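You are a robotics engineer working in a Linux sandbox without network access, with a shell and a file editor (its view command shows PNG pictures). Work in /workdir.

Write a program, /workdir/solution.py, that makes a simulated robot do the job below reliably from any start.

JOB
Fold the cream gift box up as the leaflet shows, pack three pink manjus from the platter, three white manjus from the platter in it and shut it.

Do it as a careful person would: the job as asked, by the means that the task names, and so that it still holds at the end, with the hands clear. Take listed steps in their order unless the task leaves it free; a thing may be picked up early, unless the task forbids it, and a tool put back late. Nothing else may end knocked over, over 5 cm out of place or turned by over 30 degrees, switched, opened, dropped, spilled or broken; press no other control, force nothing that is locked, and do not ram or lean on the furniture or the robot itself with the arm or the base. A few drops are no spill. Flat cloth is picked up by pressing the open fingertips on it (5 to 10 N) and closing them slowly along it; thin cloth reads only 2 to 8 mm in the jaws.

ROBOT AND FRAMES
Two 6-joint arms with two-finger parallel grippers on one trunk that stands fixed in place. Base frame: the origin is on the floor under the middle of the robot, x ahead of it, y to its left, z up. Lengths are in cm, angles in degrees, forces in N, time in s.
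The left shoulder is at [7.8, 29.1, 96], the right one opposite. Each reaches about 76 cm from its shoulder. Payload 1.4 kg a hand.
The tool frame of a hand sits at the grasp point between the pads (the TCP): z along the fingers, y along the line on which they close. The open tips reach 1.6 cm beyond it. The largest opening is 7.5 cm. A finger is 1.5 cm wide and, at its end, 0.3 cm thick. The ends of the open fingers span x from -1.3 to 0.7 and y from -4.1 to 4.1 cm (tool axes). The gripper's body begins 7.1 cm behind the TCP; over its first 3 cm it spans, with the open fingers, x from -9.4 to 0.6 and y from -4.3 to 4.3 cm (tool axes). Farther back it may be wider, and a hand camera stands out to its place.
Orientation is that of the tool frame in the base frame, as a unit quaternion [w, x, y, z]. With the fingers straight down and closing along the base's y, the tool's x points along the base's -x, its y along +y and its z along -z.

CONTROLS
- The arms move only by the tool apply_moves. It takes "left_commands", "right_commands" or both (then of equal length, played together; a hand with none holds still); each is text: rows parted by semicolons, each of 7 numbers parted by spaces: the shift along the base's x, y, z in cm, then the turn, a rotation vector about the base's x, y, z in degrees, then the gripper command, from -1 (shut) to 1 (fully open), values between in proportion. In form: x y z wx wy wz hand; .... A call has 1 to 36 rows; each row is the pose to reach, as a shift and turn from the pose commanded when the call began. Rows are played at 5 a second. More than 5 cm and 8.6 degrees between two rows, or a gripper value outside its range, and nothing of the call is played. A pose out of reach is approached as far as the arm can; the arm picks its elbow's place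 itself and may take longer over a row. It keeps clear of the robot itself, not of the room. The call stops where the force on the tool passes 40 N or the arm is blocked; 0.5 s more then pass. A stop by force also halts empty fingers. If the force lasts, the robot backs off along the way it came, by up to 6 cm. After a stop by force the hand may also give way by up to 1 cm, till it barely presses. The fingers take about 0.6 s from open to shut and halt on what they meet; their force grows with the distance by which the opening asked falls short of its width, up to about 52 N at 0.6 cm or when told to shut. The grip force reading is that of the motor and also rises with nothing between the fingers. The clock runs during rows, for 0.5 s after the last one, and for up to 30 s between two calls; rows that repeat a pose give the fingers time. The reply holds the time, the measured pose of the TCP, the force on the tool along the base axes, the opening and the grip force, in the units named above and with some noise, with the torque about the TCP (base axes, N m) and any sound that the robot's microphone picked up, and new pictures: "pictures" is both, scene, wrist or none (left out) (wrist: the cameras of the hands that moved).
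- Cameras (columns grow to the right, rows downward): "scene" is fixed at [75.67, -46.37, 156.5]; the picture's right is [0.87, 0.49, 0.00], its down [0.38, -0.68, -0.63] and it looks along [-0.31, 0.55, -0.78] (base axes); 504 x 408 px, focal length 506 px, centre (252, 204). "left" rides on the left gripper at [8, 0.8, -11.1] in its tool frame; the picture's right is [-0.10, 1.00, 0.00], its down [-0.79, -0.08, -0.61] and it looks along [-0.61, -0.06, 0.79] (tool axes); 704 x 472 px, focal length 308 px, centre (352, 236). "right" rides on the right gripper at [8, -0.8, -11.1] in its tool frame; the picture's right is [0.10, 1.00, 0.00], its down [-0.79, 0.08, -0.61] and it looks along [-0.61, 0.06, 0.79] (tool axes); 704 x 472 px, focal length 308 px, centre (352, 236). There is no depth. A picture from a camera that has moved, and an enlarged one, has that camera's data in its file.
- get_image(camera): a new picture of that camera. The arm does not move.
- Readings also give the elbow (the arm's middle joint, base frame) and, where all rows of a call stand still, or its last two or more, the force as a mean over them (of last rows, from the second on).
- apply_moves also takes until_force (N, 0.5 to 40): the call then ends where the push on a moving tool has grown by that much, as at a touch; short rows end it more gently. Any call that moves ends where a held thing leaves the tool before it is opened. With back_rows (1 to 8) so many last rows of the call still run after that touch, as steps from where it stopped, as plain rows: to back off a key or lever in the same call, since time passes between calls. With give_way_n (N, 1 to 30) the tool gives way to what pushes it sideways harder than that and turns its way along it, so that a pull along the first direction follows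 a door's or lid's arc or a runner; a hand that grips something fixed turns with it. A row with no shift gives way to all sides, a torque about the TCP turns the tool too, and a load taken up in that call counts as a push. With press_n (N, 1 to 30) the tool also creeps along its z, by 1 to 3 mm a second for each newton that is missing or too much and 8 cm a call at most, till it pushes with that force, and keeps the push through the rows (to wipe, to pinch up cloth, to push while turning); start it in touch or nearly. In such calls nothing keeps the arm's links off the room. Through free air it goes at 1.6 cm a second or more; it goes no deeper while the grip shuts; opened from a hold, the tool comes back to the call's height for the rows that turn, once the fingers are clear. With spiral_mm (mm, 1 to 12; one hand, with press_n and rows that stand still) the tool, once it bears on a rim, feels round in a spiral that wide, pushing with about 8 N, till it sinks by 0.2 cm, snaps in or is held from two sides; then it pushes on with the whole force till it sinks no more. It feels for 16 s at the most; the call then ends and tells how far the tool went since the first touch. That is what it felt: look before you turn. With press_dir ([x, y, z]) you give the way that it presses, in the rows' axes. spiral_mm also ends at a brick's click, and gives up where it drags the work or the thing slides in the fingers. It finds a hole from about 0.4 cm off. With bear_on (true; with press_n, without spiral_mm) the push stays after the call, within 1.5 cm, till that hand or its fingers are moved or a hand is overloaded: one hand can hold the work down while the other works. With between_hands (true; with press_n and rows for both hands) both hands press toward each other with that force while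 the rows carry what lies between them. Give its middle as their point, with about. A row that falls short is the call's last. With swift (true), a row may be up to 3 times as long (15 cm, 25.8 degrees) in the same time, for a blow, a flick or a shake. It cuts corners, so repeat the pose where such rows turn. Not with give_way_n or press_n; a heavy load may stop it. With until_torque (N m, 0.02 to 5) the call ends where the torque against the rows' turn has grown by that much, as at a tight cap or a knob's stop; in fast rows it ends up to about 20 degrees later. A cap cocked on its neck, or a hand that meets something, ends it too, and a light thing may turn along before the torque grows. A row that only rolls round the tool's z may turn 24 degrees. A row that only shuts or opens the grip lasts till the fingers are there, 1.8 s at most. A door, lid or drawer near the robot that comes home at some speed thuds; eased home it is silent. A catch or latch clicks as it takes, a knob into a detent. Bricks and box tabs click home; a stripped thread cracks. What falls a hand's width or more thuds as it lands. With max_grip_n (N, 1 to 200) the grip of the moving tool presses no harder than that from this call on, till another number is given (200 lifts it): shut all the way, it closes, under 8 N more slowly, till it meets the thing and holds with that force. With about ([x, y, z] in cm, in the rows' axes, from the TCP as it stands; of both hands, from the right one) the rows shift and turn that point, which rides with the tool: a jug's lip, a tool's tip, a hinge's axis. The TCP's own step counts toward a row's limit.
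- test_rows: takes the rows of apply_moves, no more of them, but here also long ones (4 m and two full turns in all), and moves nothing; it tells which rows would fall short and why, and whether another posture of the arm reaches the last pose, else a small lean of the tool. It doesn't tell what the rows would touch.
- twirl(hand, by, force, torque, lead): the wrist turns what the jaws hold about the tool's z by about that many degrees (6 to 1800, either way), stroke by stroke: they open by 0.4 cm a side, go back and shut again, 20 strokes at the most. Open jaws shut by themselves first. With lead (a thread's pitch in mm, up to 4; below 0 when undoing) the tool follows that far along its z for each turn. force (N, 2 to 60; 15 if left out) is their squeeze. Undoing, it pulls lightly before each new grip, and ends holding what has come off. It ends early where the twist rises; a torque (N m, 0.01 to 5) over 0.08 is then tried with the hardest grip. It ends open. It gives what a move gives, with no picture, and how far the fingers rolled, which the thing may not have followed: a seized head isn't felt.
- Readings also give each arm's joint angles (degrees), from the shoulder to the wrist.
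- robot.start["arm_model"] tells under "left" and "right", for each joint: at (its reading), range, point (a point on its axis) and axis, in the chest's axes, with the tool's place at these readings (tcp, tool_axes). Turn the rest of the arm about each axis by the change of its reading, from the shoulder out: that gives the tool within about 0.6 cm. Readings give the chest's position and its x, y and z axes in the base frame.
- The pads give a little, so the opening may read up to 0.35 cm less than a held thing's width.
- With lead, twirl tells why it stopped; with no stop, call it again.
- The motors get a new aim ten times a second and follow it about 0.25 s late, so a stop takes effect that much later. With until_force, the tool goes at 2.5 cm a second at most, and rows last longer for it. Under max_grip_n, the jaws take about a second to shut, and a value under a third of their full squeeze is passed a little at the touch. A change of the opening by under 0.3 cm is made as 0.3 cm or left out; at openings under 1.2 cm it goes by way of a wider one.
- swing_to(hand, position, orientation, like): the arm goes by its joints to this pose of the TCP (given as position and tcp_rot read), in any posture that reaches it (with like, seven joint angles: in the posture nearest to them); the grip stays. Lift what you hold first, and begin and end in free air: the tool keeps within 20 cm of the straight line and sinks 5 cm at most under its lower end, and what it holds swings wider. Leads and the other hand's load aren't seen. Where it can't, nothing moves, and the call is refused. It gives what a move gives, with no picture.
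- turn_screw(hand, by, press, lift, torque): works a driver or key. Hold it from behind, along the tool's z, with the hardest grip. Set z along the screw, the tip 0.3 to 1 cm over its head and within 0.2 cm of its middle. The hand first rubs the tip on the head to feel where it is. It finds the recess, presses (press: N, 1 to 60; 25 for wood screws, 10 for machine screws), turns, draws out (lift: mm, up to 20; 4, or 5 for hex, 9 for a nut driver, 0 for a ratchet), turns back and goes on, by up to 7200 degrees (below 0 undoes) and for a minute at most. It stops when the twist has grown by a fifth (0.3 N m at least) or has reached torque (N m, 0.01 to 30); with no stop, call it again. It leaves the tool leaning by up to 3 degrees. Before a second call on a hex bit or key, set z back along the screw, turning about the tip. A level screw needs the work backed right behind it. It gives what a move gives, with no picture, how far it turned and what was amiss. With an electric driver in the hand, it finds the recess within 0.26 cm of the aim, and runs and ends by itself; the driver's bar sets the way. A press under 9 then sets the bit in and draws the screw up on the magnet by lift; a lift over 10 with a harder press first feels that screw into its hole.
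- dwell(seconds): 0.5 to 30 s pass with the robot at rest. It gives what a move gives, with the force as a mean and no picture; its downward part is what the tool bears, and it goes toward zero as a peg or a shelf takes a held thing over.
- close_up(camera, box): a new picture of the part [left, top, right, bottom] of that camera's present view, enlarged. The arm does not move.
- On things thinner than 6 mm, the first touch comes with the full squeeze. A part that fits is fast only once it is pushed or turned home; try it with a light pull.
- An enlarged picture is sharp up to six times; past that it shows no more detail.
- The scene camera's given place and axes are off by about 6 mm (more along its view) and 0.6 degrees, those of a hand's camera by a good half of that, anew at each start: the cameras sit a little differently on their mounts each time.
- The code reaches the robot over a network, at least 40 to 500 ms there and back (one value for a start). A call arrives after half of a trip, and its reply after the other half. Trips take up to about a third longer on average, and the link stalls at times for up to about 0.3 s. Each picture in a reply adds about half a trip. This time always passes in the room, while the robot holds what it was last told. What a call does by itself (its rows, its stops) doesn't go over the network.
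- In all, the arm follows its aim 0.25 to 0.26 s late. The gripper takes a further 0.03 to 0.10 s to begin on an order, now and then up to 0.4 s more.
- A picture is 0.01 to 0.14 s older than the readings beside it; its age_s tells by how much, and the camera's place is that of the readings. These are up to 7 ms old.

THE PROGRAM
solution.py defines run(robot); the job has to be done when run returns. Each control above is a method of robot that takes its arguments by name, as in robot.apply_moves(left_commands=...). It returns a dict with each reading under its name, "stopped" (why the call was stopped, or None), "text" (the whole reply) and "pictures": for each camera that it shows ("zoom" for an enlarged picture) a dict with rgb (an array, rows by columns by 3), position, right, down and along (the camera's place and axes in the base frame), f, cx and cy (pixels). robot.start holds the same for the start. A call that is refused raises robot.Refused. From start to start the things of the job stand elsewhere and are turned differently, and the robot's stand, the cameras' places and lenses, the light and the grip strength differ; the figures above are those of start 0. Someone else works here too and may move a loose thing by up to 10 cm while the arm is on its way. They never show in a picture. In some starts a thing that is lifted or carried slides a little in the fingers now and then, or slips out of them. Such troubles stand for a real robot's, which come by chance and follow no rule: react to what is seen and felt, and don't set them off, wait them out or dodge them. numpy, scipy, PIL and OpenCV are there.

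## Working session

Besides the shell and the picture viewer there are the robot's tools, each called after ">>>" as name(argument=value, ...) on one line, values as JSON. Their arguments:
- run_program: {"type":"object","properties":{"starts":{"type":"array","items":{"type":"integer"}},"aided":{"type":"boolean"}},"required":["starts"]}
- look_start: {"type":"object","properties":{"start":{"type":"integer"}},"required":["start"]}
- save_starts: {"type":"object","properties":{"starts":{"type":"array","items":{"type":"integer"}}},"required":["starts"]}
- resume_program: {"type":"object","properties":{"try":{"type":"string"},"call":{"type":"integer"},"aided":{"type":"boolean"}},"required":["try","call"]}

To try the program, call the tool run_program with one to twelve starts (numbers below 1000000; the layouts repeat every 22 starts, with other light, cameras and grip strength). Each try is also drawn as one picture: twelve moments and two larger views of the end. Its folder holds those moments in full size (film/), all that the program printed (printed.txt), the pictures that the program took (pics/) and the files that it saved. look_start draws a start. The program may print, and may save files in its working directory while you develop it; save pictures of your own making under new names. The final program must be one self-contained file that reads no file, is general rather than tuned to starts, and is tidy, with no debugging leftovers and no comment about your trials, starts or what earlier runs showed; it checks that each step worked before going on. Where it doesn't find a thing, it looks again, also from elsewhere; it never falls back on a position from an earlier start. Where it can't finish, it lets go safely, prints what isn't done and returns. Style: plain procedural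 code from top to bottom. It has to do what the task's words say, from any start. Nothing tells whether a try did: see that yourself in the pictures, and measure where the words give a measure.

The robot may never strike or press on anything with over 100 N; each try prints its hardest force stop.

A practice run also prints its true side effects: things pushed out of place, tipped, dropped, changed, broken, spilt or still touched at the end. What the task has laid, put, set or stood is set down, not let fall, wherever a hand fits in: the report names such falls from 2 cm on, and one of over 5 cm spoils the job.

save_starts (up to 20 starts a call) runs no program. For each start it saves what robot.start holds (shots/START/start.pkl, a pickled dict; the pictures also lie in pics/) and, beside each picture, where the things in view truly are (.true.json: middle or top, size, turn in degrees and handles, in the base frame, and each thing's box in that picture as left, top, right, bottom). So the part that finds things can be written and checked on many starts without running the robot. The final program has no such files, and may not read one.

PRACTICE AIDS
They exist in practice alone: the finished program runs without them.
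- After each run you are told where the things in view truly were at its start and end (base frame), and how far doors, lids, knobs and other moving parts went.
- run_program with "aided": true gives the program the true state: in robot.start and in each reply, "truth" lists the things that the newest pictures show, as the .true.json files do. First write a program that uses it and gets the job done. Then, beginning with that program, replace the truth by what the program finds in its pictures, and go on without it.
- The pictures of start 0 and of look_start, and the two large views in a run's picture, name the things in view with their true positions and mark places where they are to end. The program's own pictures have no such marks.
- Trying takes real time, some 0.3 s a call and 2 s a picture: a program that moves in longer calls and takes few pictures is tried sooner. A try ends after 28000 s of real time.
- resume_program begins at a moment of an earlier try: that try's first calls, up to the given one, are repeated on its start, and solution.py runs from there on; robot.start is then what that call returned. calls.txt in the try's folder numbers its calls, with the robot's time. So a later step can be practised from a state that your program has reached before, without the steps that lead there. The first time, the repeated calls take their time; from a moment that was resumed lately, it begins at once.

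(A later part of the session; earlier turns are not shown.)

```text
truly, at the end (base frame, cm): pink manju middle [30.3, 10.3, 73.7], turned -158.0 degrees; pink manju middle [39.1, 11.5, 73.7], turned -22.0 degrees; white manju middle [34.3, 15.5, 73.7], turned 28.0 degrees; white manju middle [43.3, 6.6, 73.7], turned -79.0 degrees; white manju middle [39.2, 3.0, 73.7], turned -23.0 degrees; cream gift box left side middle [29.2, 15.5, 74.7], turned to 90.5 degrees (shut 90.0, open 0.0); cream gift box back wall middle [41.9, 14.1, 74.7], turned to 87.6 degrees (shut 90.0, open 0.0); cream gift box lid middle [37.0, 9.0, 77.2], turned to 92.8 degrees (shut 90.0, open 0.0)
truly, parts that move: cream gift box left front ear turns from 90 (shut) to 0 (open) degrees: -0 at the start, -12.4 to 148.6 on the way, 89.6 at the end; cream gift box front wall turns from 90 (shut) to 0 (open) degrees: -0 at the start, -0 to 90.6 on the way, 89.5 at the end; cream gift box left side turns from 90 (shut) to 0 (open) degrees: 0 at the start, 0 to 140.6 on the way, 90.5 at the end; cream gift box wall top turns from 90 (shut) to 0 (open) degrees: -0 at the start, -0 to 82.6 on the way, 82.2 at the end; cream gift box inner wall turns from 90 (shut) to 0 (open) degrees: -0 at the start, -0 to 124.2 on the way, 96.9 at the end; cream gift box right front ear turns from 90 (shut) to 0 (open) degrees: -0 at the start, -12.2 to 148.1 on the way, 89.6 at the end; cream gift box left back ear turns from 90 (shut) to 0 (open) degrees: 0 at the start, -12.4 to 153.5 on the way, 90 at the end; cream gift box back wall turns from 90 (shut) to 0 (open) degrees: -0 at the start, -1 to 90.5 on the way, 87.6 at the end
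Trying to fold the right wing: the left hand is held up
Trying to pack a pink manju: the hand does not see the manju at its place
The box is folded, packed and shut.

start 150: the program ran to its end; ended at 1526 s after 579 calls; force stops 0; side effects: none; picture: runs/118_start150/film.png
truly, at the start (base frame, cm): cream gift box middle [43.9, 28.3, 72.1], turned -43.0 degrees; pink manju middle [61.2, 6.0, 74.2], turned -45.0 degrees; cream gift box inside top [44.1, 28.4, 72.3], turned -43.0 degrees; pink manju middle [55.6, 0.5, 74.2], turned -45.0 degrees; pink manju middle [66.7, 11.5, 74.2], turned -45.0 degrees; white manju middle [66.8, 0.4, 74.2], turned -45.0 degrees; white manju middle [72.3, 5.9, 74.2], turned -45.0 degrees; white manju middle [61.3, -5.1, 74.2], turned -45.0 degrees; cream gift box inner wall middle [33.0, 16.7, 72.1], turned to -0.0 degrees (shut 90.0, open 0.0); cream gift box wall top middle [34.9, 18.8, 72.1], turned to -0.0 degrees (shut 90.0, open 0.0); cream gift box left front ear middle [27.7, 29.6, 72.1], turned to -0.0 degrees (shut 90.0, open 0.0); cream gift box front wall middle [36.9, 20.9, 72.1], turned to -0.0 degrees (shut 90.0, open 0.0); cream gift box left side middle [34.7, 37.0, 72.1], turned to 0.0 degrees (shut 90.0, open 0.0); cream gift box right front ear middle [46.1, 12.1, 72.1], turned to -0.0 degrees (shut 90.0, open 0.0); cream gift box right side middle [53.2, 19.6, 72.1], turned to 0.0 degrees (shut 90.0, open 0.0); cream gift box left back ear middle [41.7, 44.4, 72.1], turned to 0.0 degrees (shut 90.0, open 0.0)
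truly, at the end (base frame, cm): white manju middle [43.5, 8.3, 73.7], turned -63.0 degrees; cream gift box left side middle [29.9, 17.0, 74.7], turned to 90.5 degrees (shut 90.0, open 0.0); cream gift box back wall middle [42.6, 15.4, 74.7], turned to 87.5 degrees (shut 90.0, open 0.0); cream gift box lid middle [37.6, 10.4, 77.3], turned to 92.4 degrees (shut 90.0, open 0.0); cream gift box wall top middle [31.9, 4.6, 77.3], turned to 87.0 degrees (shut 90.0, open 0.0); cream gift box lid flap middle [32.5, 5.2, 75.2], turned to 87.3 degrees (shut 90.0, open 0.0)
truly, parts that move: cream gift box inner wall turns from 90 (shut) to 0 (open) degrees: -0 at the start, -0 to 125.7 on the way, 92.2 at the end; cream gift box wall top turns from 90 (shut) to 0 (open) degrees: -0 at the start, -0 to 87.5 on the way, 87 at the end; cream gift box left front ear turns from 90 (shut) to 0 (open) degrees: -0 at the start, -11.1 to 149.7 on the way, 89.6 at the end; cream gift box front wall turns from 90 (shut) to 0 (open) degrees: -0 at the start, -3.5 to 90.6 on the way, 89.4 at the end; cream gift box left side turns from 90 (shut) to 0 (open) degrees: 0 at the start, 0 to 139.9 on the way, 90.5 at the end; cream gift box right front ear turns from 90 (shut) to 0 (open) degrees: -0 at the start, -14.4 to 147.5 on the way, 89.6 at the end; cream gift box right side turns from 90 (shut) to 0 (open) degrees: 0 at the start, 0 to 141.5 on the way, 89.6 at the end; cream gift box left back ear turns from 90 (shut) to 0 (open) degrees: 0 at the start, -11.1 to 154 on the way, 89.7 at the end
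Trying to fold the right wing: the left hand is held up
Trying to fold the right wing: the left hand is held up
Trying to pack a pink manju: the hand does not see the manju at its place
Trying to pack a pink manju: the hand does not see the manju at its place
The box is folded, packed and shut.

start 152: the program ran to its end; ended at 1470 s after 515 calls; force stops 0; side effects: none; picture: runs/118_start152/film.png
truly, at the start (base frame, cm): cream gift box middle [35.5, 28.2, 72.1], turned -33.0 degrees; pink manju middle [54.1, 6.0, 74.2], turned -45.0 degrees; cream gift box inside top [35.6, 28.4, 72.3], turned -33.0 degrees; pink manju middle [59.6, 11.5, 74.2], turned -45.0 degrees; pink manju middle [48.6, 0.5, 74.2], turned -45.0 degrees; white manju middle [59.8, 0.4, 74.2], turned -45.0 degrees; white manju middle [65.3, 5.9, 74.2], turned -45.0 degrees; white manju middle [54.2, -5.2, 74.2], turned -45.0 degrees; cream gift box wall top middle [28.4, 17.2, 72.1], turned to -0.0 degrees (shut 90.0, open 0.0); cream gift box front wall middle [30.0, 19.6, 72.1], turned to -0.0 degrees (shut 90.0, open 0.0); cream gift box inner wall middle [26.9, 14.8, 72.1], turned to -0.0 degrees (shut 90.0, open 0.0); cream gift box left front ear middle [19.3, 26.4, 72.1], turned to -0.0 degrees (shut 90.0, open 0.0); cream gift box right front ear middle [40.6, 12.8, 72.1], turned to -0.0 degrees (shut 90.0, open 0.0); cream gift box left side middle [24.8, 35.1, 72.1], turned to 0.0 degrees (shut 90.0, open 0.0); cream gift box right side middle [46.2, 21.4, 72.1], turned to 0.0 degrees (shut 90.0, open 0.0); cream gift box back wall middle [41.0, 36.9, 72.1], turned to -0.0 degrees (shut 90.0, open 0.0)
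truly, at the end (base frame, cm): white manju middle [30.9, 11.0, 73.7], turned -106.0 degrees; cream gift box left side middle [29.1, 17.1, 74.7], turned to 91.4 degrees (shut 90.0, open 0.0); cream gift box back wall middle [41.7, 15.3, 74.7], turned to 87.5 degrees (shut 90.0, open 0.0); cream gift box lid middle [36.6, 10.4, 77.3], turned to 92.4 degrees (shut 90.0, open 0.0); gift box leaflet middle [69.9, 53.2, 85.3], turned -47.0 degrees; cream gift box wall top middle [30.9, 4.8, 77.3], turned to 83.1 degrees (shut 90.0, open 0.0); cream gift box lid flap middle [31.5, 5.3, 75.1], turned to 87.3 degrees (shut 90.0, open 0.0)
truly, parts that move: cream gift box wall top turns from 90 (shut) to 0 (open) degrees: -0 at the start, -0 to 83.7 on the way, 83.1 at the end; cream gift box front wall turns from 90 (shut) to 0 (open) degrees: -0 at the start, -0 to 90.8 on the way, 89.5 at the end; cream gift box inner wall turns from 90 (shut) to 0 (open) degrees: -0 at the start, -0 to 126.1 on the way, 96 at the end; cream gift box left front ear turns from 90 (shut) to 0 (open) degrees: -0 at the start, -9.3 to 149.6 on the way, 89.6 at the end; cream gift box right front ear turns from 90 (shut) to 0 (open) degrees: -0 at the start, -13.3 to 149.6 on the way, 89.6 at the end; cream gift box left side turns from 90 (shut) to 0 (open) degrees: 0 at the start, 0 to 139.1 on the way, 91.4 at the end; cream gift box right side turns from 90 (shut) to 0 (open) degrees: 0 at the start, 0 to 141 on the way, 89.8 at the end; cream gift box back wall turns from 90 (shut) to 0 (open) degrees: -0 at the start, -1 to 90.5 on the way, 87.5 at the end
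Trying to pack a pink manju: the hand does not see the manju at its place
The box is folded, packed and shut.

start 153: the program ran to its end; ended at 1635 s after 624 calls; force stops 0; side effects: none; picture: runs/118_start153/film.png
truly, at the start (base frame, cm): cream gift box middle [37.3, 26.3, 72.1], turned -56.0 degrees; pink manju middle [48.6, 0.5, 74.2], turned -45.0 degrees; cream gift box inside top [37.5, 26.4, 72.3], turned -56.0 degrees; pink manju middle [54.1, 6.0, 74.2], turned -45.0 degrees; pink manju middle [59.6, 11.5, 74.2], turned -45.0 degrees; white manju middle [65.3, 5.9, 74.2], turned -45.0 degrees; white manju middle [59.8, 0.4, 74.2], turned -45.0 degrees; white manju middle [54.2, -5.2, 74.2], turned -45.0 degrees; cream gift box wall top middle [26.5, 19.0, 72.1], turned to -0.0 degrees (shut 90.0, open 0.0); cream gift box front wall middle [28.9, 20.6, 72.1], turned to -0.0 degrees (shut 90.0, open 0.0); cream gift box inner wall middle [24.1, 17.4, 72.1], turned to -0.0 degrees (shut 90.0, open 0.0); cream gift box right front ear middle [36.0, 10.1, 72.1], turned to -0.0 degrees (shut 90.0, open 0.0); cream gift box left front ear middle [21.7, 31.1, 72.1], turned to -0.0 degrees (shut 90.0, open 0.0); cream gift box right side middle [44.5, 15.8, 72.1], turned to 0.0 degrees (shut 90.0, open 0.0); cream gift box left side middle [30.2, 36.9, 72.1], turned to 0.0 degrees (shut 90.0, open 0.0); cream gift box back wall middle [45.8, 32.1, 72.1], turned to -0.0 degrees (shut 90.0, open 0.0)
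truly, at the end (base frame, cm): cream gift box middle [35.3, 9.7, 72.1], turned -45.0 degrees; white manju middle [29.8, 10.9, 73.7], turned -104.0 degrees; cream gift box left side middle [28.1, 16.8, 74.7], turned to 90.6 degrees (shut 90.0, open 0.0); cream gift box back wall middle [40.8, 15.2, 74.7], turned to 87.7 degrees (shut 90.0, open 0.0); cream gift box lid middle [35.8, 10.2, 77.1], turned to 93.6 degrees (shut 90.0, open 0.0); gift box leaflet middle [70.9, 52.6, 85.3], turned -49.0 degrees; cream gift box wall top middle [30.1, 4.5, 77.3], turned to 87.1 degrees (shut 90.0, open 0.0); cream gift box lid flap middle [30.7, 5.1, 74.8], turned to 86.1 degrees (shut 90.0, open 0.0)
truly, parts that move: cream gift box wall top turns from 90 (shut) to 0 (open) degrees: -0 at the start, -0 to 87.4 on the way, 87.1 at the end; cream gift box front wall turns from 90 (shut) to 0 (open) degrees: -0 at the start, -0 to 90.6 on the way, 89.4 at the end; cream gift box inner wall turns from 90 (shut) to 0 (open) degrees: -0 at the start, -0 to 122.8 on the way, 92 at the end; cream gift box right front ear turns from 90 (shut) to 0 (open) degrees: -0 at the start, -11 to 147.1 on the way, 89.6 at the end; cream gift box left front ear turns from 90 (shut) to 0 (open) degrees: -0 at the start, -5.2 to 149.6 on the way, 89.6 at the end; cream gift box right side turns from 90 (shut) to 0 (open) degrees: 0 at the start, 0 to 139.9 on the way, 89.8 at the end; cream gift box left side turns from 90 (shut) to 0 (open) degrees: 0 at the start, 0 to 137.1 on the way, 90.6 at the end; cream gift box back wall turns from 90 (shut) to 0 (open) degrees: -0 at the start, -0.9 to 90.5 on the way, 87.7 at the end
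Trying to fold the right side: the right hand is held up
Trying to fold the right side: the right hand is held up
Trying to fold the right wing: the left hand is held up
Trying to pack a pink manju: the hand does not see the manju at its place
The box is folded, packed and shut.

start 154: the program ran to its end; ended at 1408 s after 512 calls; force stops 0; side effects: none; picture: runs/118_start154/film.png
truly, at the start (base frame, cm): cream gift box middle [40.8, 15.8, 72.1], turned -46.0 degrees; pink manju middle [63.1, 0.9, 74.2], turned -45.0 degrees; cream gift box inside top [40.9, 16.0, 72.3], turned -46.0 degrees; pink manju middle [57.6, -4.6, 74.2], turned -45.0 degrees; pink manju middle [52.1, -10.1, 74.2], turned -45.0 degrees; white manju middle [57.8, -15.8, 74.2], turned -45.0 degrees; white manju middle [63.3, -10.3, 74.2], turned -45.0 degrees; white manju middle [68.8, -4.7, 74.2], turned -45.0 degrees; cream gift box left front ear middle [24.6, 17.9, 72.1], turned to -0.0 degrees (shut 90.0, open 0.0); cream gift box wall top middle [31.3, 6.8, 72.1], turned to -0.0 degrees (shut 90.0, open 0.0); cream gift box inner wall middle [29.3, 4.8, 72.1], turned to -0.0 degrees (shut 90.0, open 0.0); cream gift box front wall middle [33.4, 8.8, 72.1], turned to -0.0 degrees (shut 90.0, open 0.0); cream gift box left side middle [32.0, 25.0, 72.1], turned to 0.0 degrees (shut 90.0, open 0.0); cream gift box right front ear middle [42.2, -0.4, 72.1], turned to -0.0 degrees (shut 90.0, open 0.0); cream gift box right side middle [49.6, 6.6, 72.1], turned to 0.0 degrees (shut 90.0, open 0.0); cream gift box left back ear middle [39.3, 32.0, 72.1], turned to 0.0 degrees (shut 90.0, open 0.0)
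truly, at the end (base frame, cm): pink manju middle [38.3, 1.9, 73.7], turned -111.0 degrees; pink manju middle [38.4, 11.0, 73.7], turned -21.0 degrees; white manju middle [34.0, 15.0, 73.7], turned 28.0 degrees; white manju middle [42.7, 6.8, 73.7], turned -48.0 degrees; white manju middle [29.5, 10.2, 73.7], turned -11.0 degrees; cream gift box left side middle [28.8, 15.4, 74.7], turned to 90.8 degrees (shut 90.0, open 0.0); cream gift box back wall middle [41.5, 14.2, 74.7], turned to 87.6 degrees (shut 90.0, open 0.0); cream gift box lid middle [36.7, 9.0, 77.1], turned to 93.8 degrees (shut 90.0, open 0.0)
truly, parts that move: cream gift box left front ear turns from 90 (shut) to 0 (open) degrees: -0 at the start, -10.6 to 150.1 on the way, 89.6 at the end; cream gift box wall top turns from 90 (shut) to 0 (open) degrees: -0 at the start, -0 to 87.9 on the way, 87.2 at the end; cream gift box inner wall turns from 90 (shut) to 0 (open) degrees: -0 at the start, -0 to 124.5 on the way, 92 at the end; cream gift box front wall turns from 90 (shut) to 0 (open) degrees: -0 at the start, -0 to 90.6 on the way, 89.4 at the end; cream gift box left side turns from 90 (shut) to 0 (open) degrees: 0 at the start, 0 to 139.7 on the way, 90.8 at the end; cream gift box right front ear turns from 90 (shut) to 0 (open) degrees: -0 at the start, -12.2 to 148.3 on the way, 89.6 at the end; cream gift box right side turns from 90 (shut) to 0 (open) degrees: 0 at the start, 0 to 140.5 on the way, 90 at the end; cream gift box left back ear turns from 90 (shut) to 0 (open) degrees: 0 at the start, -10.6 to 153.2 on the way, 89.5 at the end
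Trying to fold the right wing: the left hand is held up
The box is folded, packed and shut.

start 155: the program ran to its end; ended at 1586 s after 550 calls; force stops 0; side effects: none; picture: runs/118_start155/film.png
truly, at the start (base frame, cm): cream gift box middle [37.8, 17.5, 72.1], turned -50.0 degrees; pink manju middle [48.6, -6.6, 74.2], turned -45.0 degrees; cream gift box inside top [38.0, 17.6, 72.3], turned -50.0 degrees; pink manju middle [54.1, -1.1, 74.2], turned -45.0 degrees; pink manju middle [59.6, 4.5, 74.2], turned -45.0 degrees; white manju middle [54.2, -12.2, 74.2], turned -45.0 degrees; white manju middle [65.3, -1.2, 74.2], turned -45.0 degrees; white manju middle [59.8, -6.7, 74.2], turned -45.0 degrees; cream gift box wall top middle [27.8, 9.1, 72.1], turned to -0.0 degrees (shut 90.0, open 0.0); cream gift box inner wall middle [25.6, 7.2, 72.1], turned to -0.0 degrees (shut 90.0, open 0.0); cream gift box front wall middle [30.0, 10.9, 72.1], turned to -0.0 degrees (shut 90.0, open 0.0); cream gift box right front ear middle [38.2, 1.2, 72.1], turned to -0.0 degrees (shut 90.0, open 0.0); cream gift box left front ear middle [21.8, 20.6, 72.1], turned to -0.0 degrees (shut 90.0, open 0.0); cream gift box left side middle [29.6, 27.2, 72.1], turned to 0.0 degrees (shut 90.0, open 0.0); cream gift box right side middle [46.0, 7.8, 72.1], turned to 0.0 degrees (shut 90.0, open 0.0); cream gift box back wall middle [45.6, 24.1, 72.1], turned to -0.0 degrees (shut 90.0, open 0.0)
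truly, at the end (base frame, cm): white manju middle [30.5, 9.7, 73.7], turned -71.0 degrees; cream gift box left side middle [28.5, 15.9, 74.7], turned to 90.2 degrees (shut 90.0, open 0.0); cream gift box back wall middle [41.2, 14.1, 74.7], turned to 87.7 degrees (shut 90.0, open 0.0); gift box leaflet middle [67.5, 46.3, 85.3], turned -45.0 degrees; cream gift box lid middle [36.1, 9.2, 77.0], turned to 94.1 degrees (shut 90.0, open 0.0)
truly, parts that move: cream gift box wall top turns from 90 (shut) to 0 (open) degrees: -0 at the start, -0 to 89.9 on the way, 87.7 at the end; cream gift box inner wall turns from 90 (shut) to 0 (open) degrees: -0 at the start, -0 to 125 on the way, 91.4 at the end; cream gift box front wall turns from 90 (shut) to 0 (open) degrees: -0 at the start, -0 to 90.6 on the way, 89.4 at the end; cream gift box right front ear turns from 90 (shut) to 0 (open) degrees: -0 at the start, -14.3 to 147.4 on the way, 89.6 at the end; cream gift box left front ear turns from 90 (shut) to 0 (open) degrees: -0 at the start, -7.7 to 148.8 on the way, 89.6 at the end; cream gift box left side turns from 90 (shut) to 0 (open) degrees: 0 at the start, 0 to 138.3 on the way, 90.2 at the end; cream gift box right side turns from 90 (shut) to 0 (open) degrees: 0 at the start, 0 to 141.4 on the way, 89.7 at the end; cream gift box back wall turns from 90 (shut) to 0 (open) degrees: -0 at the start, -1.1 to 90.5 on the way, 87.7 at the end
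Trying to fold the tuck flap: the left hand is held up
Trying to fold the tuck flap: the left hand is held up
Trying to pack a white manju: what was held has left the fingers
The box is folded, packed and shut.

start 156: the program ran to its end; ended at 1355 s after 505 calls; force stops 0; side effects: none; picture: runs/118_start156/film.png
truly, at the start (base frame, cm): cream gift box middle [43.3, 12.2, 72.1], turned -40.0 degrees; pink manju middle [55.6, -13.6, 74.2], turned -45.0 degrees; cream gift box inside top [43.4, 12.4, 72.3], turned -40.0 degrees; pink manju middle [61.2, -8.1, 74.2], turned -45.0 degrees; pink manju middle [66.7, -2.6, 74.2], turned -45.0 degrees; white manju middle [72.3, -8.3, 74.2], turned -45.0 degrees; white manju middle [61.3, -19.3, 74.2], turned -45.0 degrees; white manju middle [66.8, -13.8, 74.2], turned -45.0 degrees; cream gift box left front ear middle [27.0, 12.5, 72.1], turned to -0.0 degrees (shut 90.0, open 0.0); cream gift box wall top middle [34.9, 2.2, 72.1], turned to -0.0 degrees (shut 90.0, open 0.0); cream gift box inner wall middle [33.1, 0.0, 72.1], turned to -0.0 degrees (shut 90.0, open 0.0); cream gift box front wall middle [36.8, 4.4, 72.1], turned to -0.0 degrees (shut 90.0, open 0.0); cream gift box left side middle [33.6, 20.4, 72.1], turned to 0.0 degrees (shut 90.0, open 0.0); cream gift box left back ear middle [40.1, 28.2, 72.1], turned to 0.0 degrees (shut 90.0, open 0.0); cream gift box right front ear middle [46.5, -3.8, 72.1], turned to -0.0 degrees (shut 90.0, open 0.0); cream gift box back wall middle [49.9, 20.1, 72.1], turned to -0.0 degrees (shut 90.0, open 0.0)
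truly, at the end (base frame, cm): cream gift box middle [36.5, 8.4, 72.1], turned -44.0 degrees; cream gift box inside top [36.6, 8.5, 72.3], turned -44.0 degrees; pink manju middle [30.2, 10.6, 73.7], turned -7.0 degrees; pink manju middle [39.0, 11.0, 73.7], turned -17.0 degrees; white manju middle [43.4, 6.3, 73.7], turned -74.0 degrees; white manju middle [39.4, 3.1, 73.7], turned -21.0 degrees; cream gift box left side middle [29.2, 15.5, 74.7], turned to 90.7 degrees (shut 90.0, open 0.0); cream gift box back wall middle [41.9, 14.0, 74.7], turned to 87.6 degrees (shut 90.0, open 0.0); cream gift box lid middle [37.0, 8.9, 77.2], turned to 93.0 degrees (shut 90.0, open 0.0)
truly, parts that move: cream gift box left front ear turns from 90 (shut) to 0 (open) degrees: -0 at the start, -7.6 to 149.8 on the way, 89.6 at the end; cream gift box wall top turns from 90 (shut) to 0 (open) degrees: -0 at the start, -0 to 84.4 on the way, 83.6 at the end; cream gift box inner wall turns from 90 (shut) to 0 (open) degrees: -0 at the start, -0 to 127 on the way, 95.5 at the end; cream gift box front wall turns from 90 (shut) to 0 (open) degrees: -0 at the start, -0 to 90.6 on the way, 89.5 at the end; cream gift box left side turns from 90 (shut) to 0 (open) degrees: 0 at the start, 0 to 138.3 on the way, 90.7 at the end; cream gift box left back ear turns from 90 (shut) to 0 (open) degrees: 0 at the start, -7.6 to 153.5 on the way, 90 at the end; cream gift box right front ear turns from 90 (shut) to 0 (open) degrees: -0 at the start, -9.6 to 147.9 on the way, 89.6 at the end; cream gift box back wall turns from 90 (shut) to 0 (open) degrees: -0 at the start, -1.1 to 90.5 on the way, 87.6 at the end
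Trying to fold the right wing: the left hand is held up
The box is folded, packed and shut.

start 159: the program ran to its end; ended at 1521 s after 548 calls; force stops 0; side effects: none; picture: runs/118_start159/film.png
truly, at the start (base frame, cm): cream gift box middle [41.8, 12.5, 72.1], turned -42.0 degrees; pink manju middle [61.2, -8.1, 74.2], turned -45.0 degrees; cream gift box inside top [41.9, 12.6, 72.3], turned -42.0 degrees; pink manju middle [66.7, -2.6, 74.2], turned -45.0 degrees; pink manju middle [55.7, -13.6, 74.2], turned -45.0 degrees; white manju middle [72.3, -8.3, 74.2], turned -45.0 degrees; white manju middle [66.8, -13.8, 74.2], turned -45.0 degrees; white manju middle [61.3, -19.3, 74.2], turned -45.0 degrees; cream gift box left front ear middle [25.5, 13.5, 72.1], turned to -0.0 degrees (shut 90.0, open 0.0); cream gift box wall top middle [33.0, 2.8, 72.1], turned to -0.0 degrees (shut 90.0, open 0.0); cream gift box inner wall middle [31.1, 0.7, 72.1], turned to -0.0 degrees (shut 90.0, open 0.0); cream gift box front wall middle [34.9, 4.9, 72.1], turned to -0.0 degrees (shut 90.0, open 0.0); cream gift box left side middle [32.4, 21.1, 72.1], turned to 0.0 degrees (shut 90.0, open 0.0); cream gift box right front ear middle [44.3, -3.6, 72.1], turned to -0.0 degrees (shut 90.0, open 0.0); cream gift box left back ear middle [39.2, 28.6, 72.1], turned to 0.0 degrees (shut 90.0, open 0.0); cream gift box right side middle [51.2, 4.0, 72.1], turned to 0.0 degrees (shut 90.0, open 0.0)
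truly, at the end (base frame, cm): cream gift box middle [38.0, 8.5, 72.1], turned -44.0 degrees; cream gift box inside top [38.1, 8.7, 72.3], turned -44.0 degrees; pink manju middle [31.6, 10.4, 73.7], turned -7.0 degrees; pink manju middle [40.3, 11.0, 73.7], turned -19.0 degrees; white manju middle [36.0, 15.2, 73.7], turned 14.0 degrees; white manju middle [40.6, 3.1, 73.7], turned -19.0 degrees; cream gift box left side middle [30.7, 15.5, 74.7], turned to 90.8 degrees (shut 90.0, open 0.0); cream gift box back wall middle [43.4, 14.1, 74.7], turned to 87.6 degrees (shut 90.0, open 0.0); cream gift box lid middle [38.5, 9.0, 77.2], turned to 92.5 degrees (shut 90.0, open 0.0)
truly, parts that move: cream gift box left front ear turns from 90 (shut) to 0 (open) degrees: -0 at the start, -8.5 to 149.6 on the way, 89.6 at the end; cream gift box wall top turns from 90 (shut) to 0 (open) degrees: -0 at the start, -0 to 90 on the way, 88.1 at the end; cream gift box inner wall turns from 90 (shut) to 0 (open) degrees: -0 at the start, -0 to 124.7 on the way, 91.1 at the end; cream gift box front wall turns from 90 (shut) to 0 (open) degrees: -0 at the start, -0 to 90.6 on the way, 89.4 at the end; cream gift box left side turns from 90 (shut) to 0 (open) degrees: 0 at the start, 0 to 138.7 on the way, 90.8 at the end; cream gift box right front ear turns from 90 (shut) to 0 (open) degrees: -0 at the start, -16.8 to 148 on the way, 89.6 at the end; cream gift box left back ear turns from 90 (shut) to 0 (open) degrees: 0 at the start, -8.4 to 153.6 on the way, 89.5 at the end; cream gift box right side turns from 90 (shut) to 0 (open) degrees: 0 at the start, 0 to 142.3 on the way, 89.2 at the end
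The box is folded, packed and shut.

start 163: the program ran to its end; ended at 1490 s after 517 calls; force stops 0; side effects: none; picture: runs/118_start163/film.png
truly, at the start (base frame, cm): cream gift box middle [37.3, 16.7, 72.1], turned -44.0 degrees; pink manju middle [48.6, -6.6, 74.2], turned -45.0 degrees; cream gift box inside top [37.4, 16.8, 72.3], turned -44.0 degrees; pink manju middle [59.6, 4.5, 74.2], turned -45.0 degrees; pink manju middle [54.1, -1.1, 74.2], turned -45.0 degrees; white manju middle [59.8, -6.7, 74.2], turned -45.0 degrees; white manju middle [65.3, -1.2, 74.2], turned -45.0 degrees; white manju middle [54.2, -12.2, 74.2], turned -45.0 degrees; cream gift box front wall middle [30.2, 9.3, 72.1], turned to -0.0 degrees (shut 90.0, open 0.0); cream gift box wall top middle [28.2, 7.2, 72.1], turned to -0.0 degrees (shut 90.0, open 0.0); cream gift box left front ear middle [21.0, 18.1, 72.1], turned to -0.0 degrees (shut 90.0, open 0.0); cream gift box inner wall middle [26.2, 5.2, 72.1], turned to -0.0 degrees (shut 90.0, open 0.0); cream gift box left side middle [28.1, 25.5, 72.1], turned to 0.0 degrees (shut 90.0, open 0.0); cream gift box right front ear middle [39.3, 0.5, 72.1], turned to -0.0 degrees (shut 90.0, open 0.0); cream gift box back wall middle [44.4, 24.0, 72.1], turned to -0.0 degrees (shut 90.0, open 0.0); cream gift box right side middle [46.4, 7.9, 72.1], turned to 0.0 degrees (shut 90.0, open 0.0)
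truly, at the end (base frame, cm): cream gift box middle [36.6, 9.2, 72.1], turned -45.0 degrees; pink manju middle [38.4, 2.5, 73.7], turned -113.0 degrees; pink manju middle [30.6, 11.7, 73.7], turned -18.0 degrees; white manju middle [39.0, 11.6, 73.7], turned -14.0 degrees; white manju middle [34.7, 16.0, 73.7], turned 20.0 degrees; white manju middle [43.7, 7.5, 73.7], turned -56.0 degrees; cream gift box left side middle [29.5, 16.3, 74.7], turned to 90.9 degrees (shut 90.0, open 0.0); cream gift box back wall middle [42.1, 14.6, 74.7], turned to 87.7 degrees (shut 90.0, open 0.0); cream gift box lid middle [37.1, 9.6, 77.0], turned to 94.4 degrees (shut 90.0, open 0.0); gift box leaflet middle [69.1, 47.2, 85.3], turned -46.0 degrees
truly, parts that move: cream gift box front wall turns from 90 (shut) to 0 (open) degrees: -0 at the start, -0 to 90.6 on the way, 89.5 at the end; cream gift box wall top turns from 90 (shut) to 0 (open) degrees: -0 at the start, -0 to 83.9 on the way, 83.4 at the end; cream gift box left front ear turns from 90 (shut) to 0 (open) degrees: -0 at the start, -13.3 to 149.6 on the way, 89.6 at the end; cream gift box inner wall turns from 90 (shut) to 0 (open) degrees: -0 at the start, -0 to 124.3 on the way, 95.7 at the end; cream gift box left side turns from 90 (shut) to 0 (open) degrees: 0 at the start, 0 to 141 on the way, 90.9 at the end; cream gift box right front ear turns from 90 (shut) to 0 (open) degrees: -0 at the start, -12.1 to 148.5 on the way, 89.6 at the end; cream gift box back wall turns from 90 (shut) to 0 (open) degrees: -0 at the start, -1.1 to 90.5 on the way, 87.7 at the end; cream gift box right side turns from 90 (shut) to 0 (open) degrees: 0 at the start, 0 to 140.4 on the way, 89.7 at the end
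Trying to fold the right wing: the move ended early: stopped in row 36 (right hand): the arm was blocked (hand on something outside); the commanded pose is now the measured one
Trying to pack a white manju: the hand does not see the manju at its place
The box is folded, packed and shut.
```

```bash
cd /workdir && cmp solution.py bak/solution_118.py && cmp solution.py runs/118_start163/solution.py && echo same; python3 -c "
from PIL import Image, ImageDraw
ss=[146,147,148,149,150,152,153,154,155,156,159,163]
ims=[];rows=[]
for s in ss:
    im=Image.open(f'runs/118_start{s}/film.png').convert('RGB')
    c=im.crop((73,600,567,1000))
    ImageDraw.Draw(c).text((5,385),str(s),fill=(255,0,0))
    ims.append(c)
    r=Image.new('RGB',(750,250))
    for k in range(3): r.paste(im.crop((320*k+85,440,320*k+245,600)).resize((250,250),Image.LANCZOS),(250*k,0))
    ImageDraw.Draw(r).text((5,235),str(s),fill=(255,0,0)); rows.append(r)
W,H=ims[0].size
for k in range(2):
    m=Image.new('RGB',(W*3,H*2))
    for i,c in enumerate(ims[k*6:k*6+6]): m.paste(c,((i%3)*W,(i//3)*H))
    m.save(f'/tmp/end118_{k}.png')
m=Image.new('RGB',(1510,1500))
for i,r in enumerate(rows): m.paste(r,((i%2)*760,(i//2)*250))
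m.save('/tmp/pack118.png')
"
```

```text
same
```

View /tmp/end118_0.png

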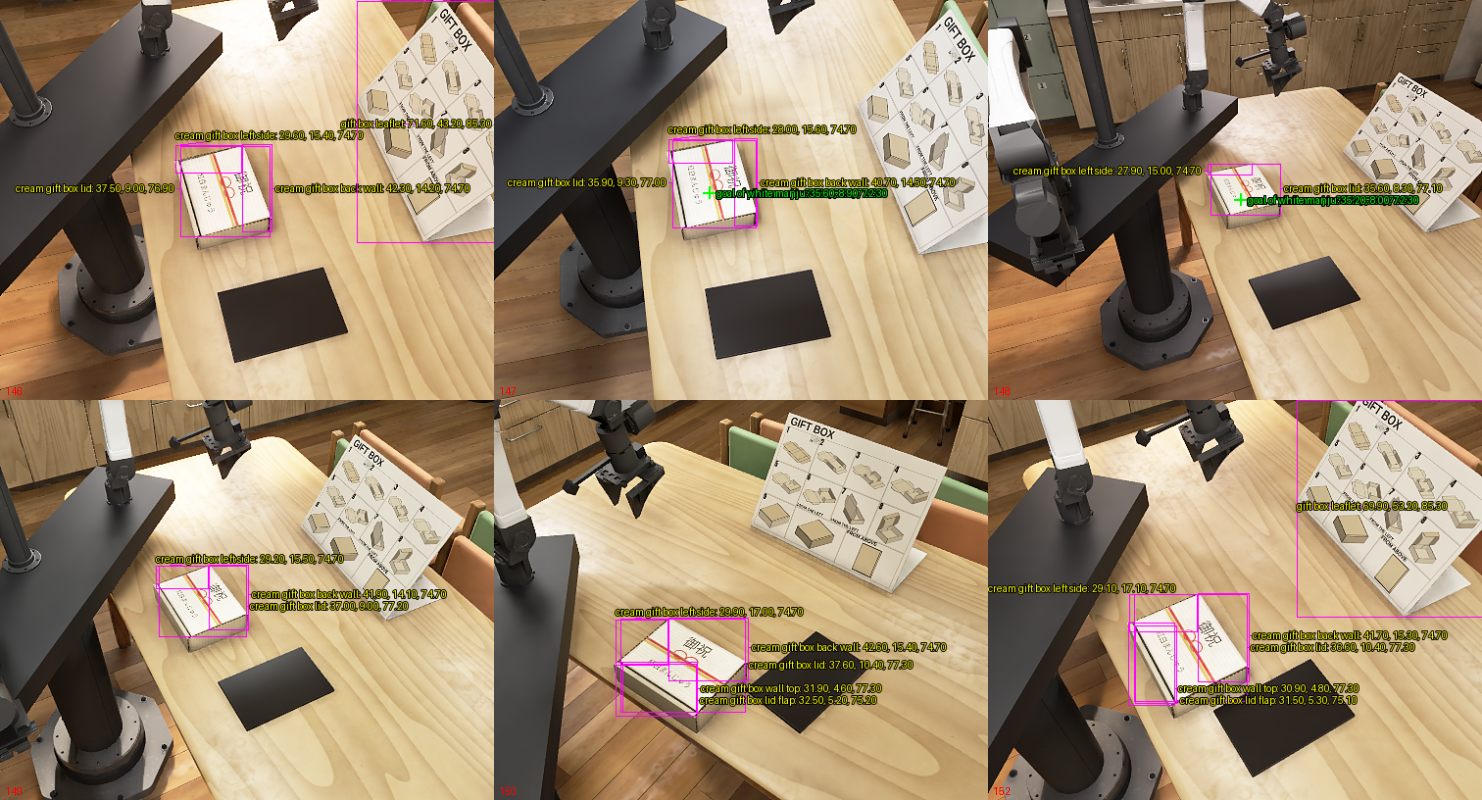

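View /tmp/end118_1.png

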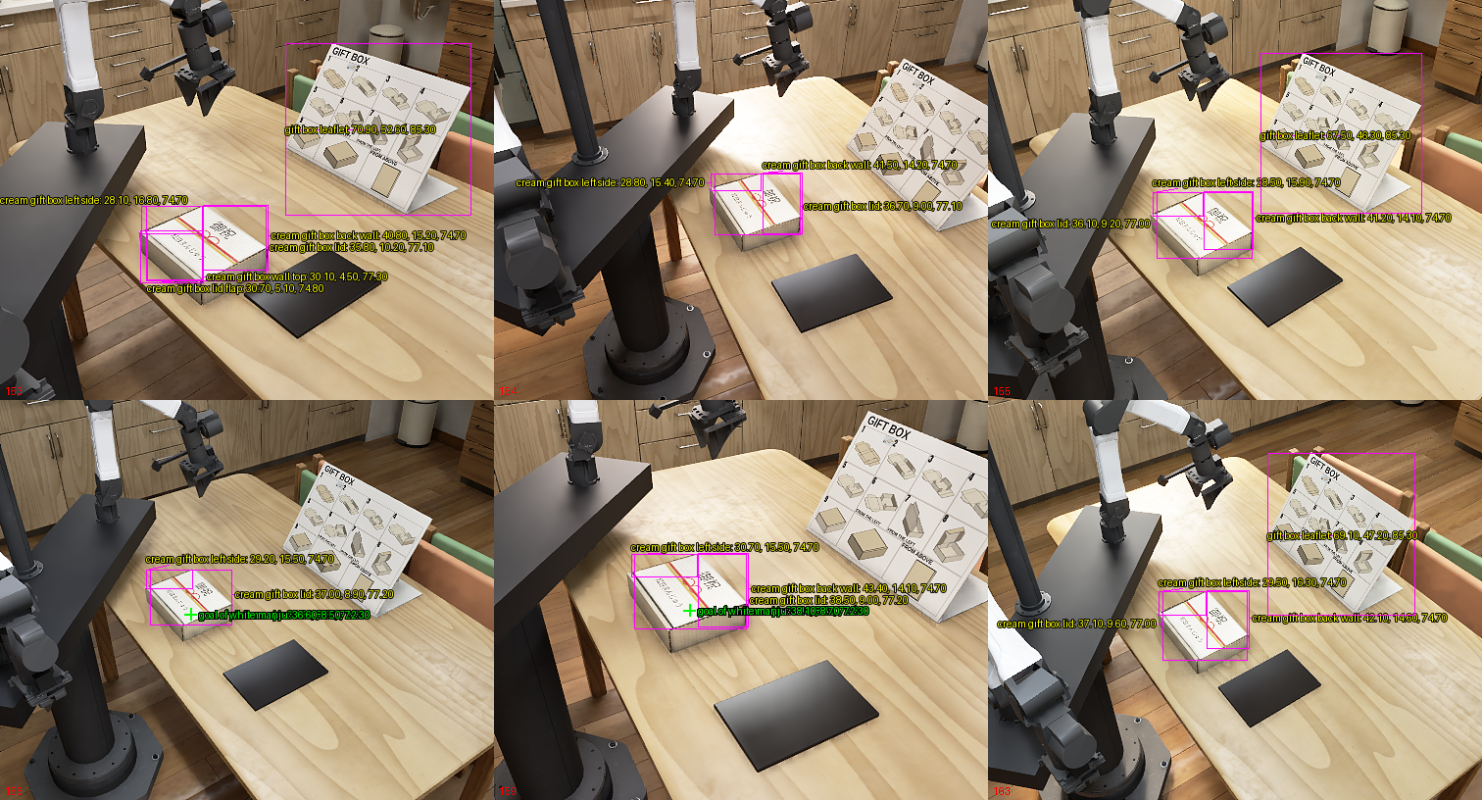

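View /tmp/pack118.png

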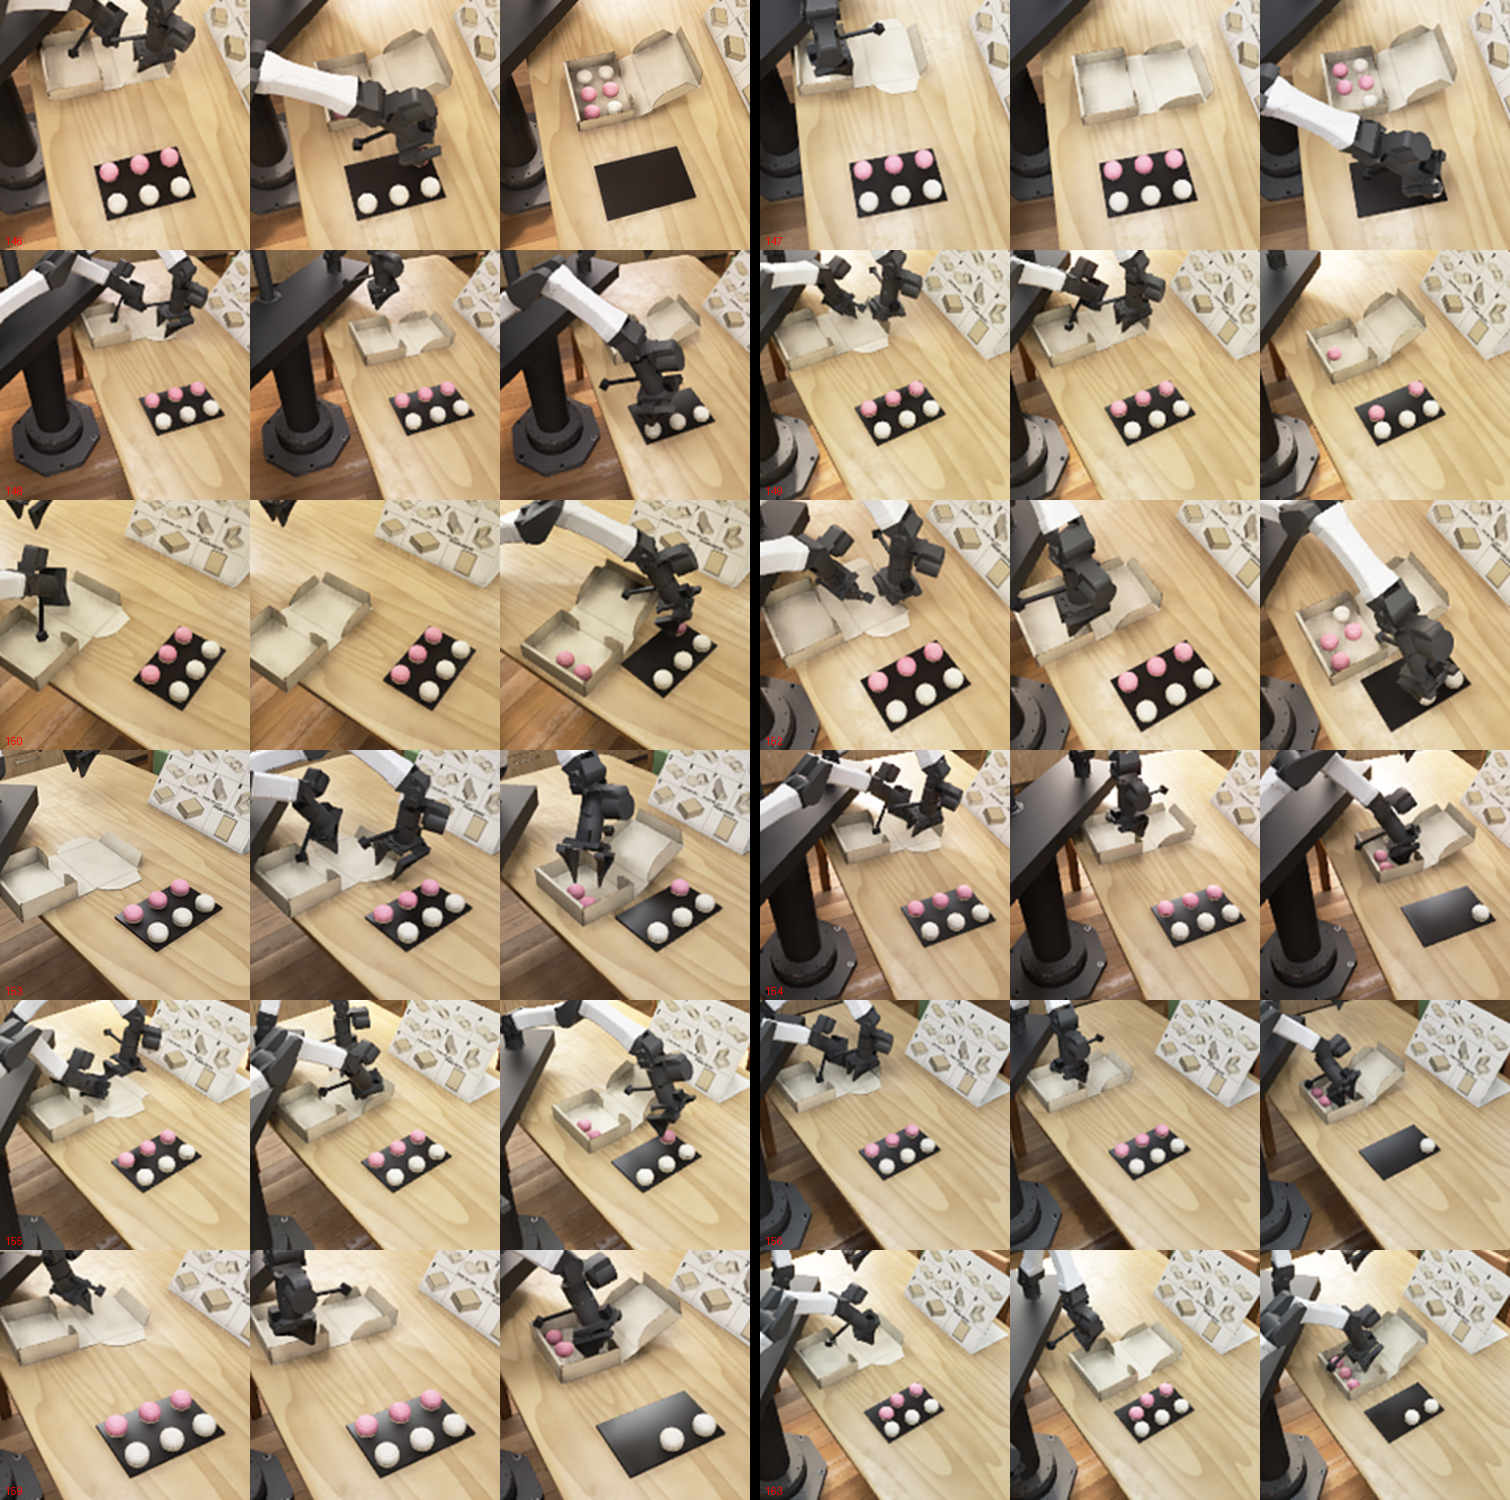

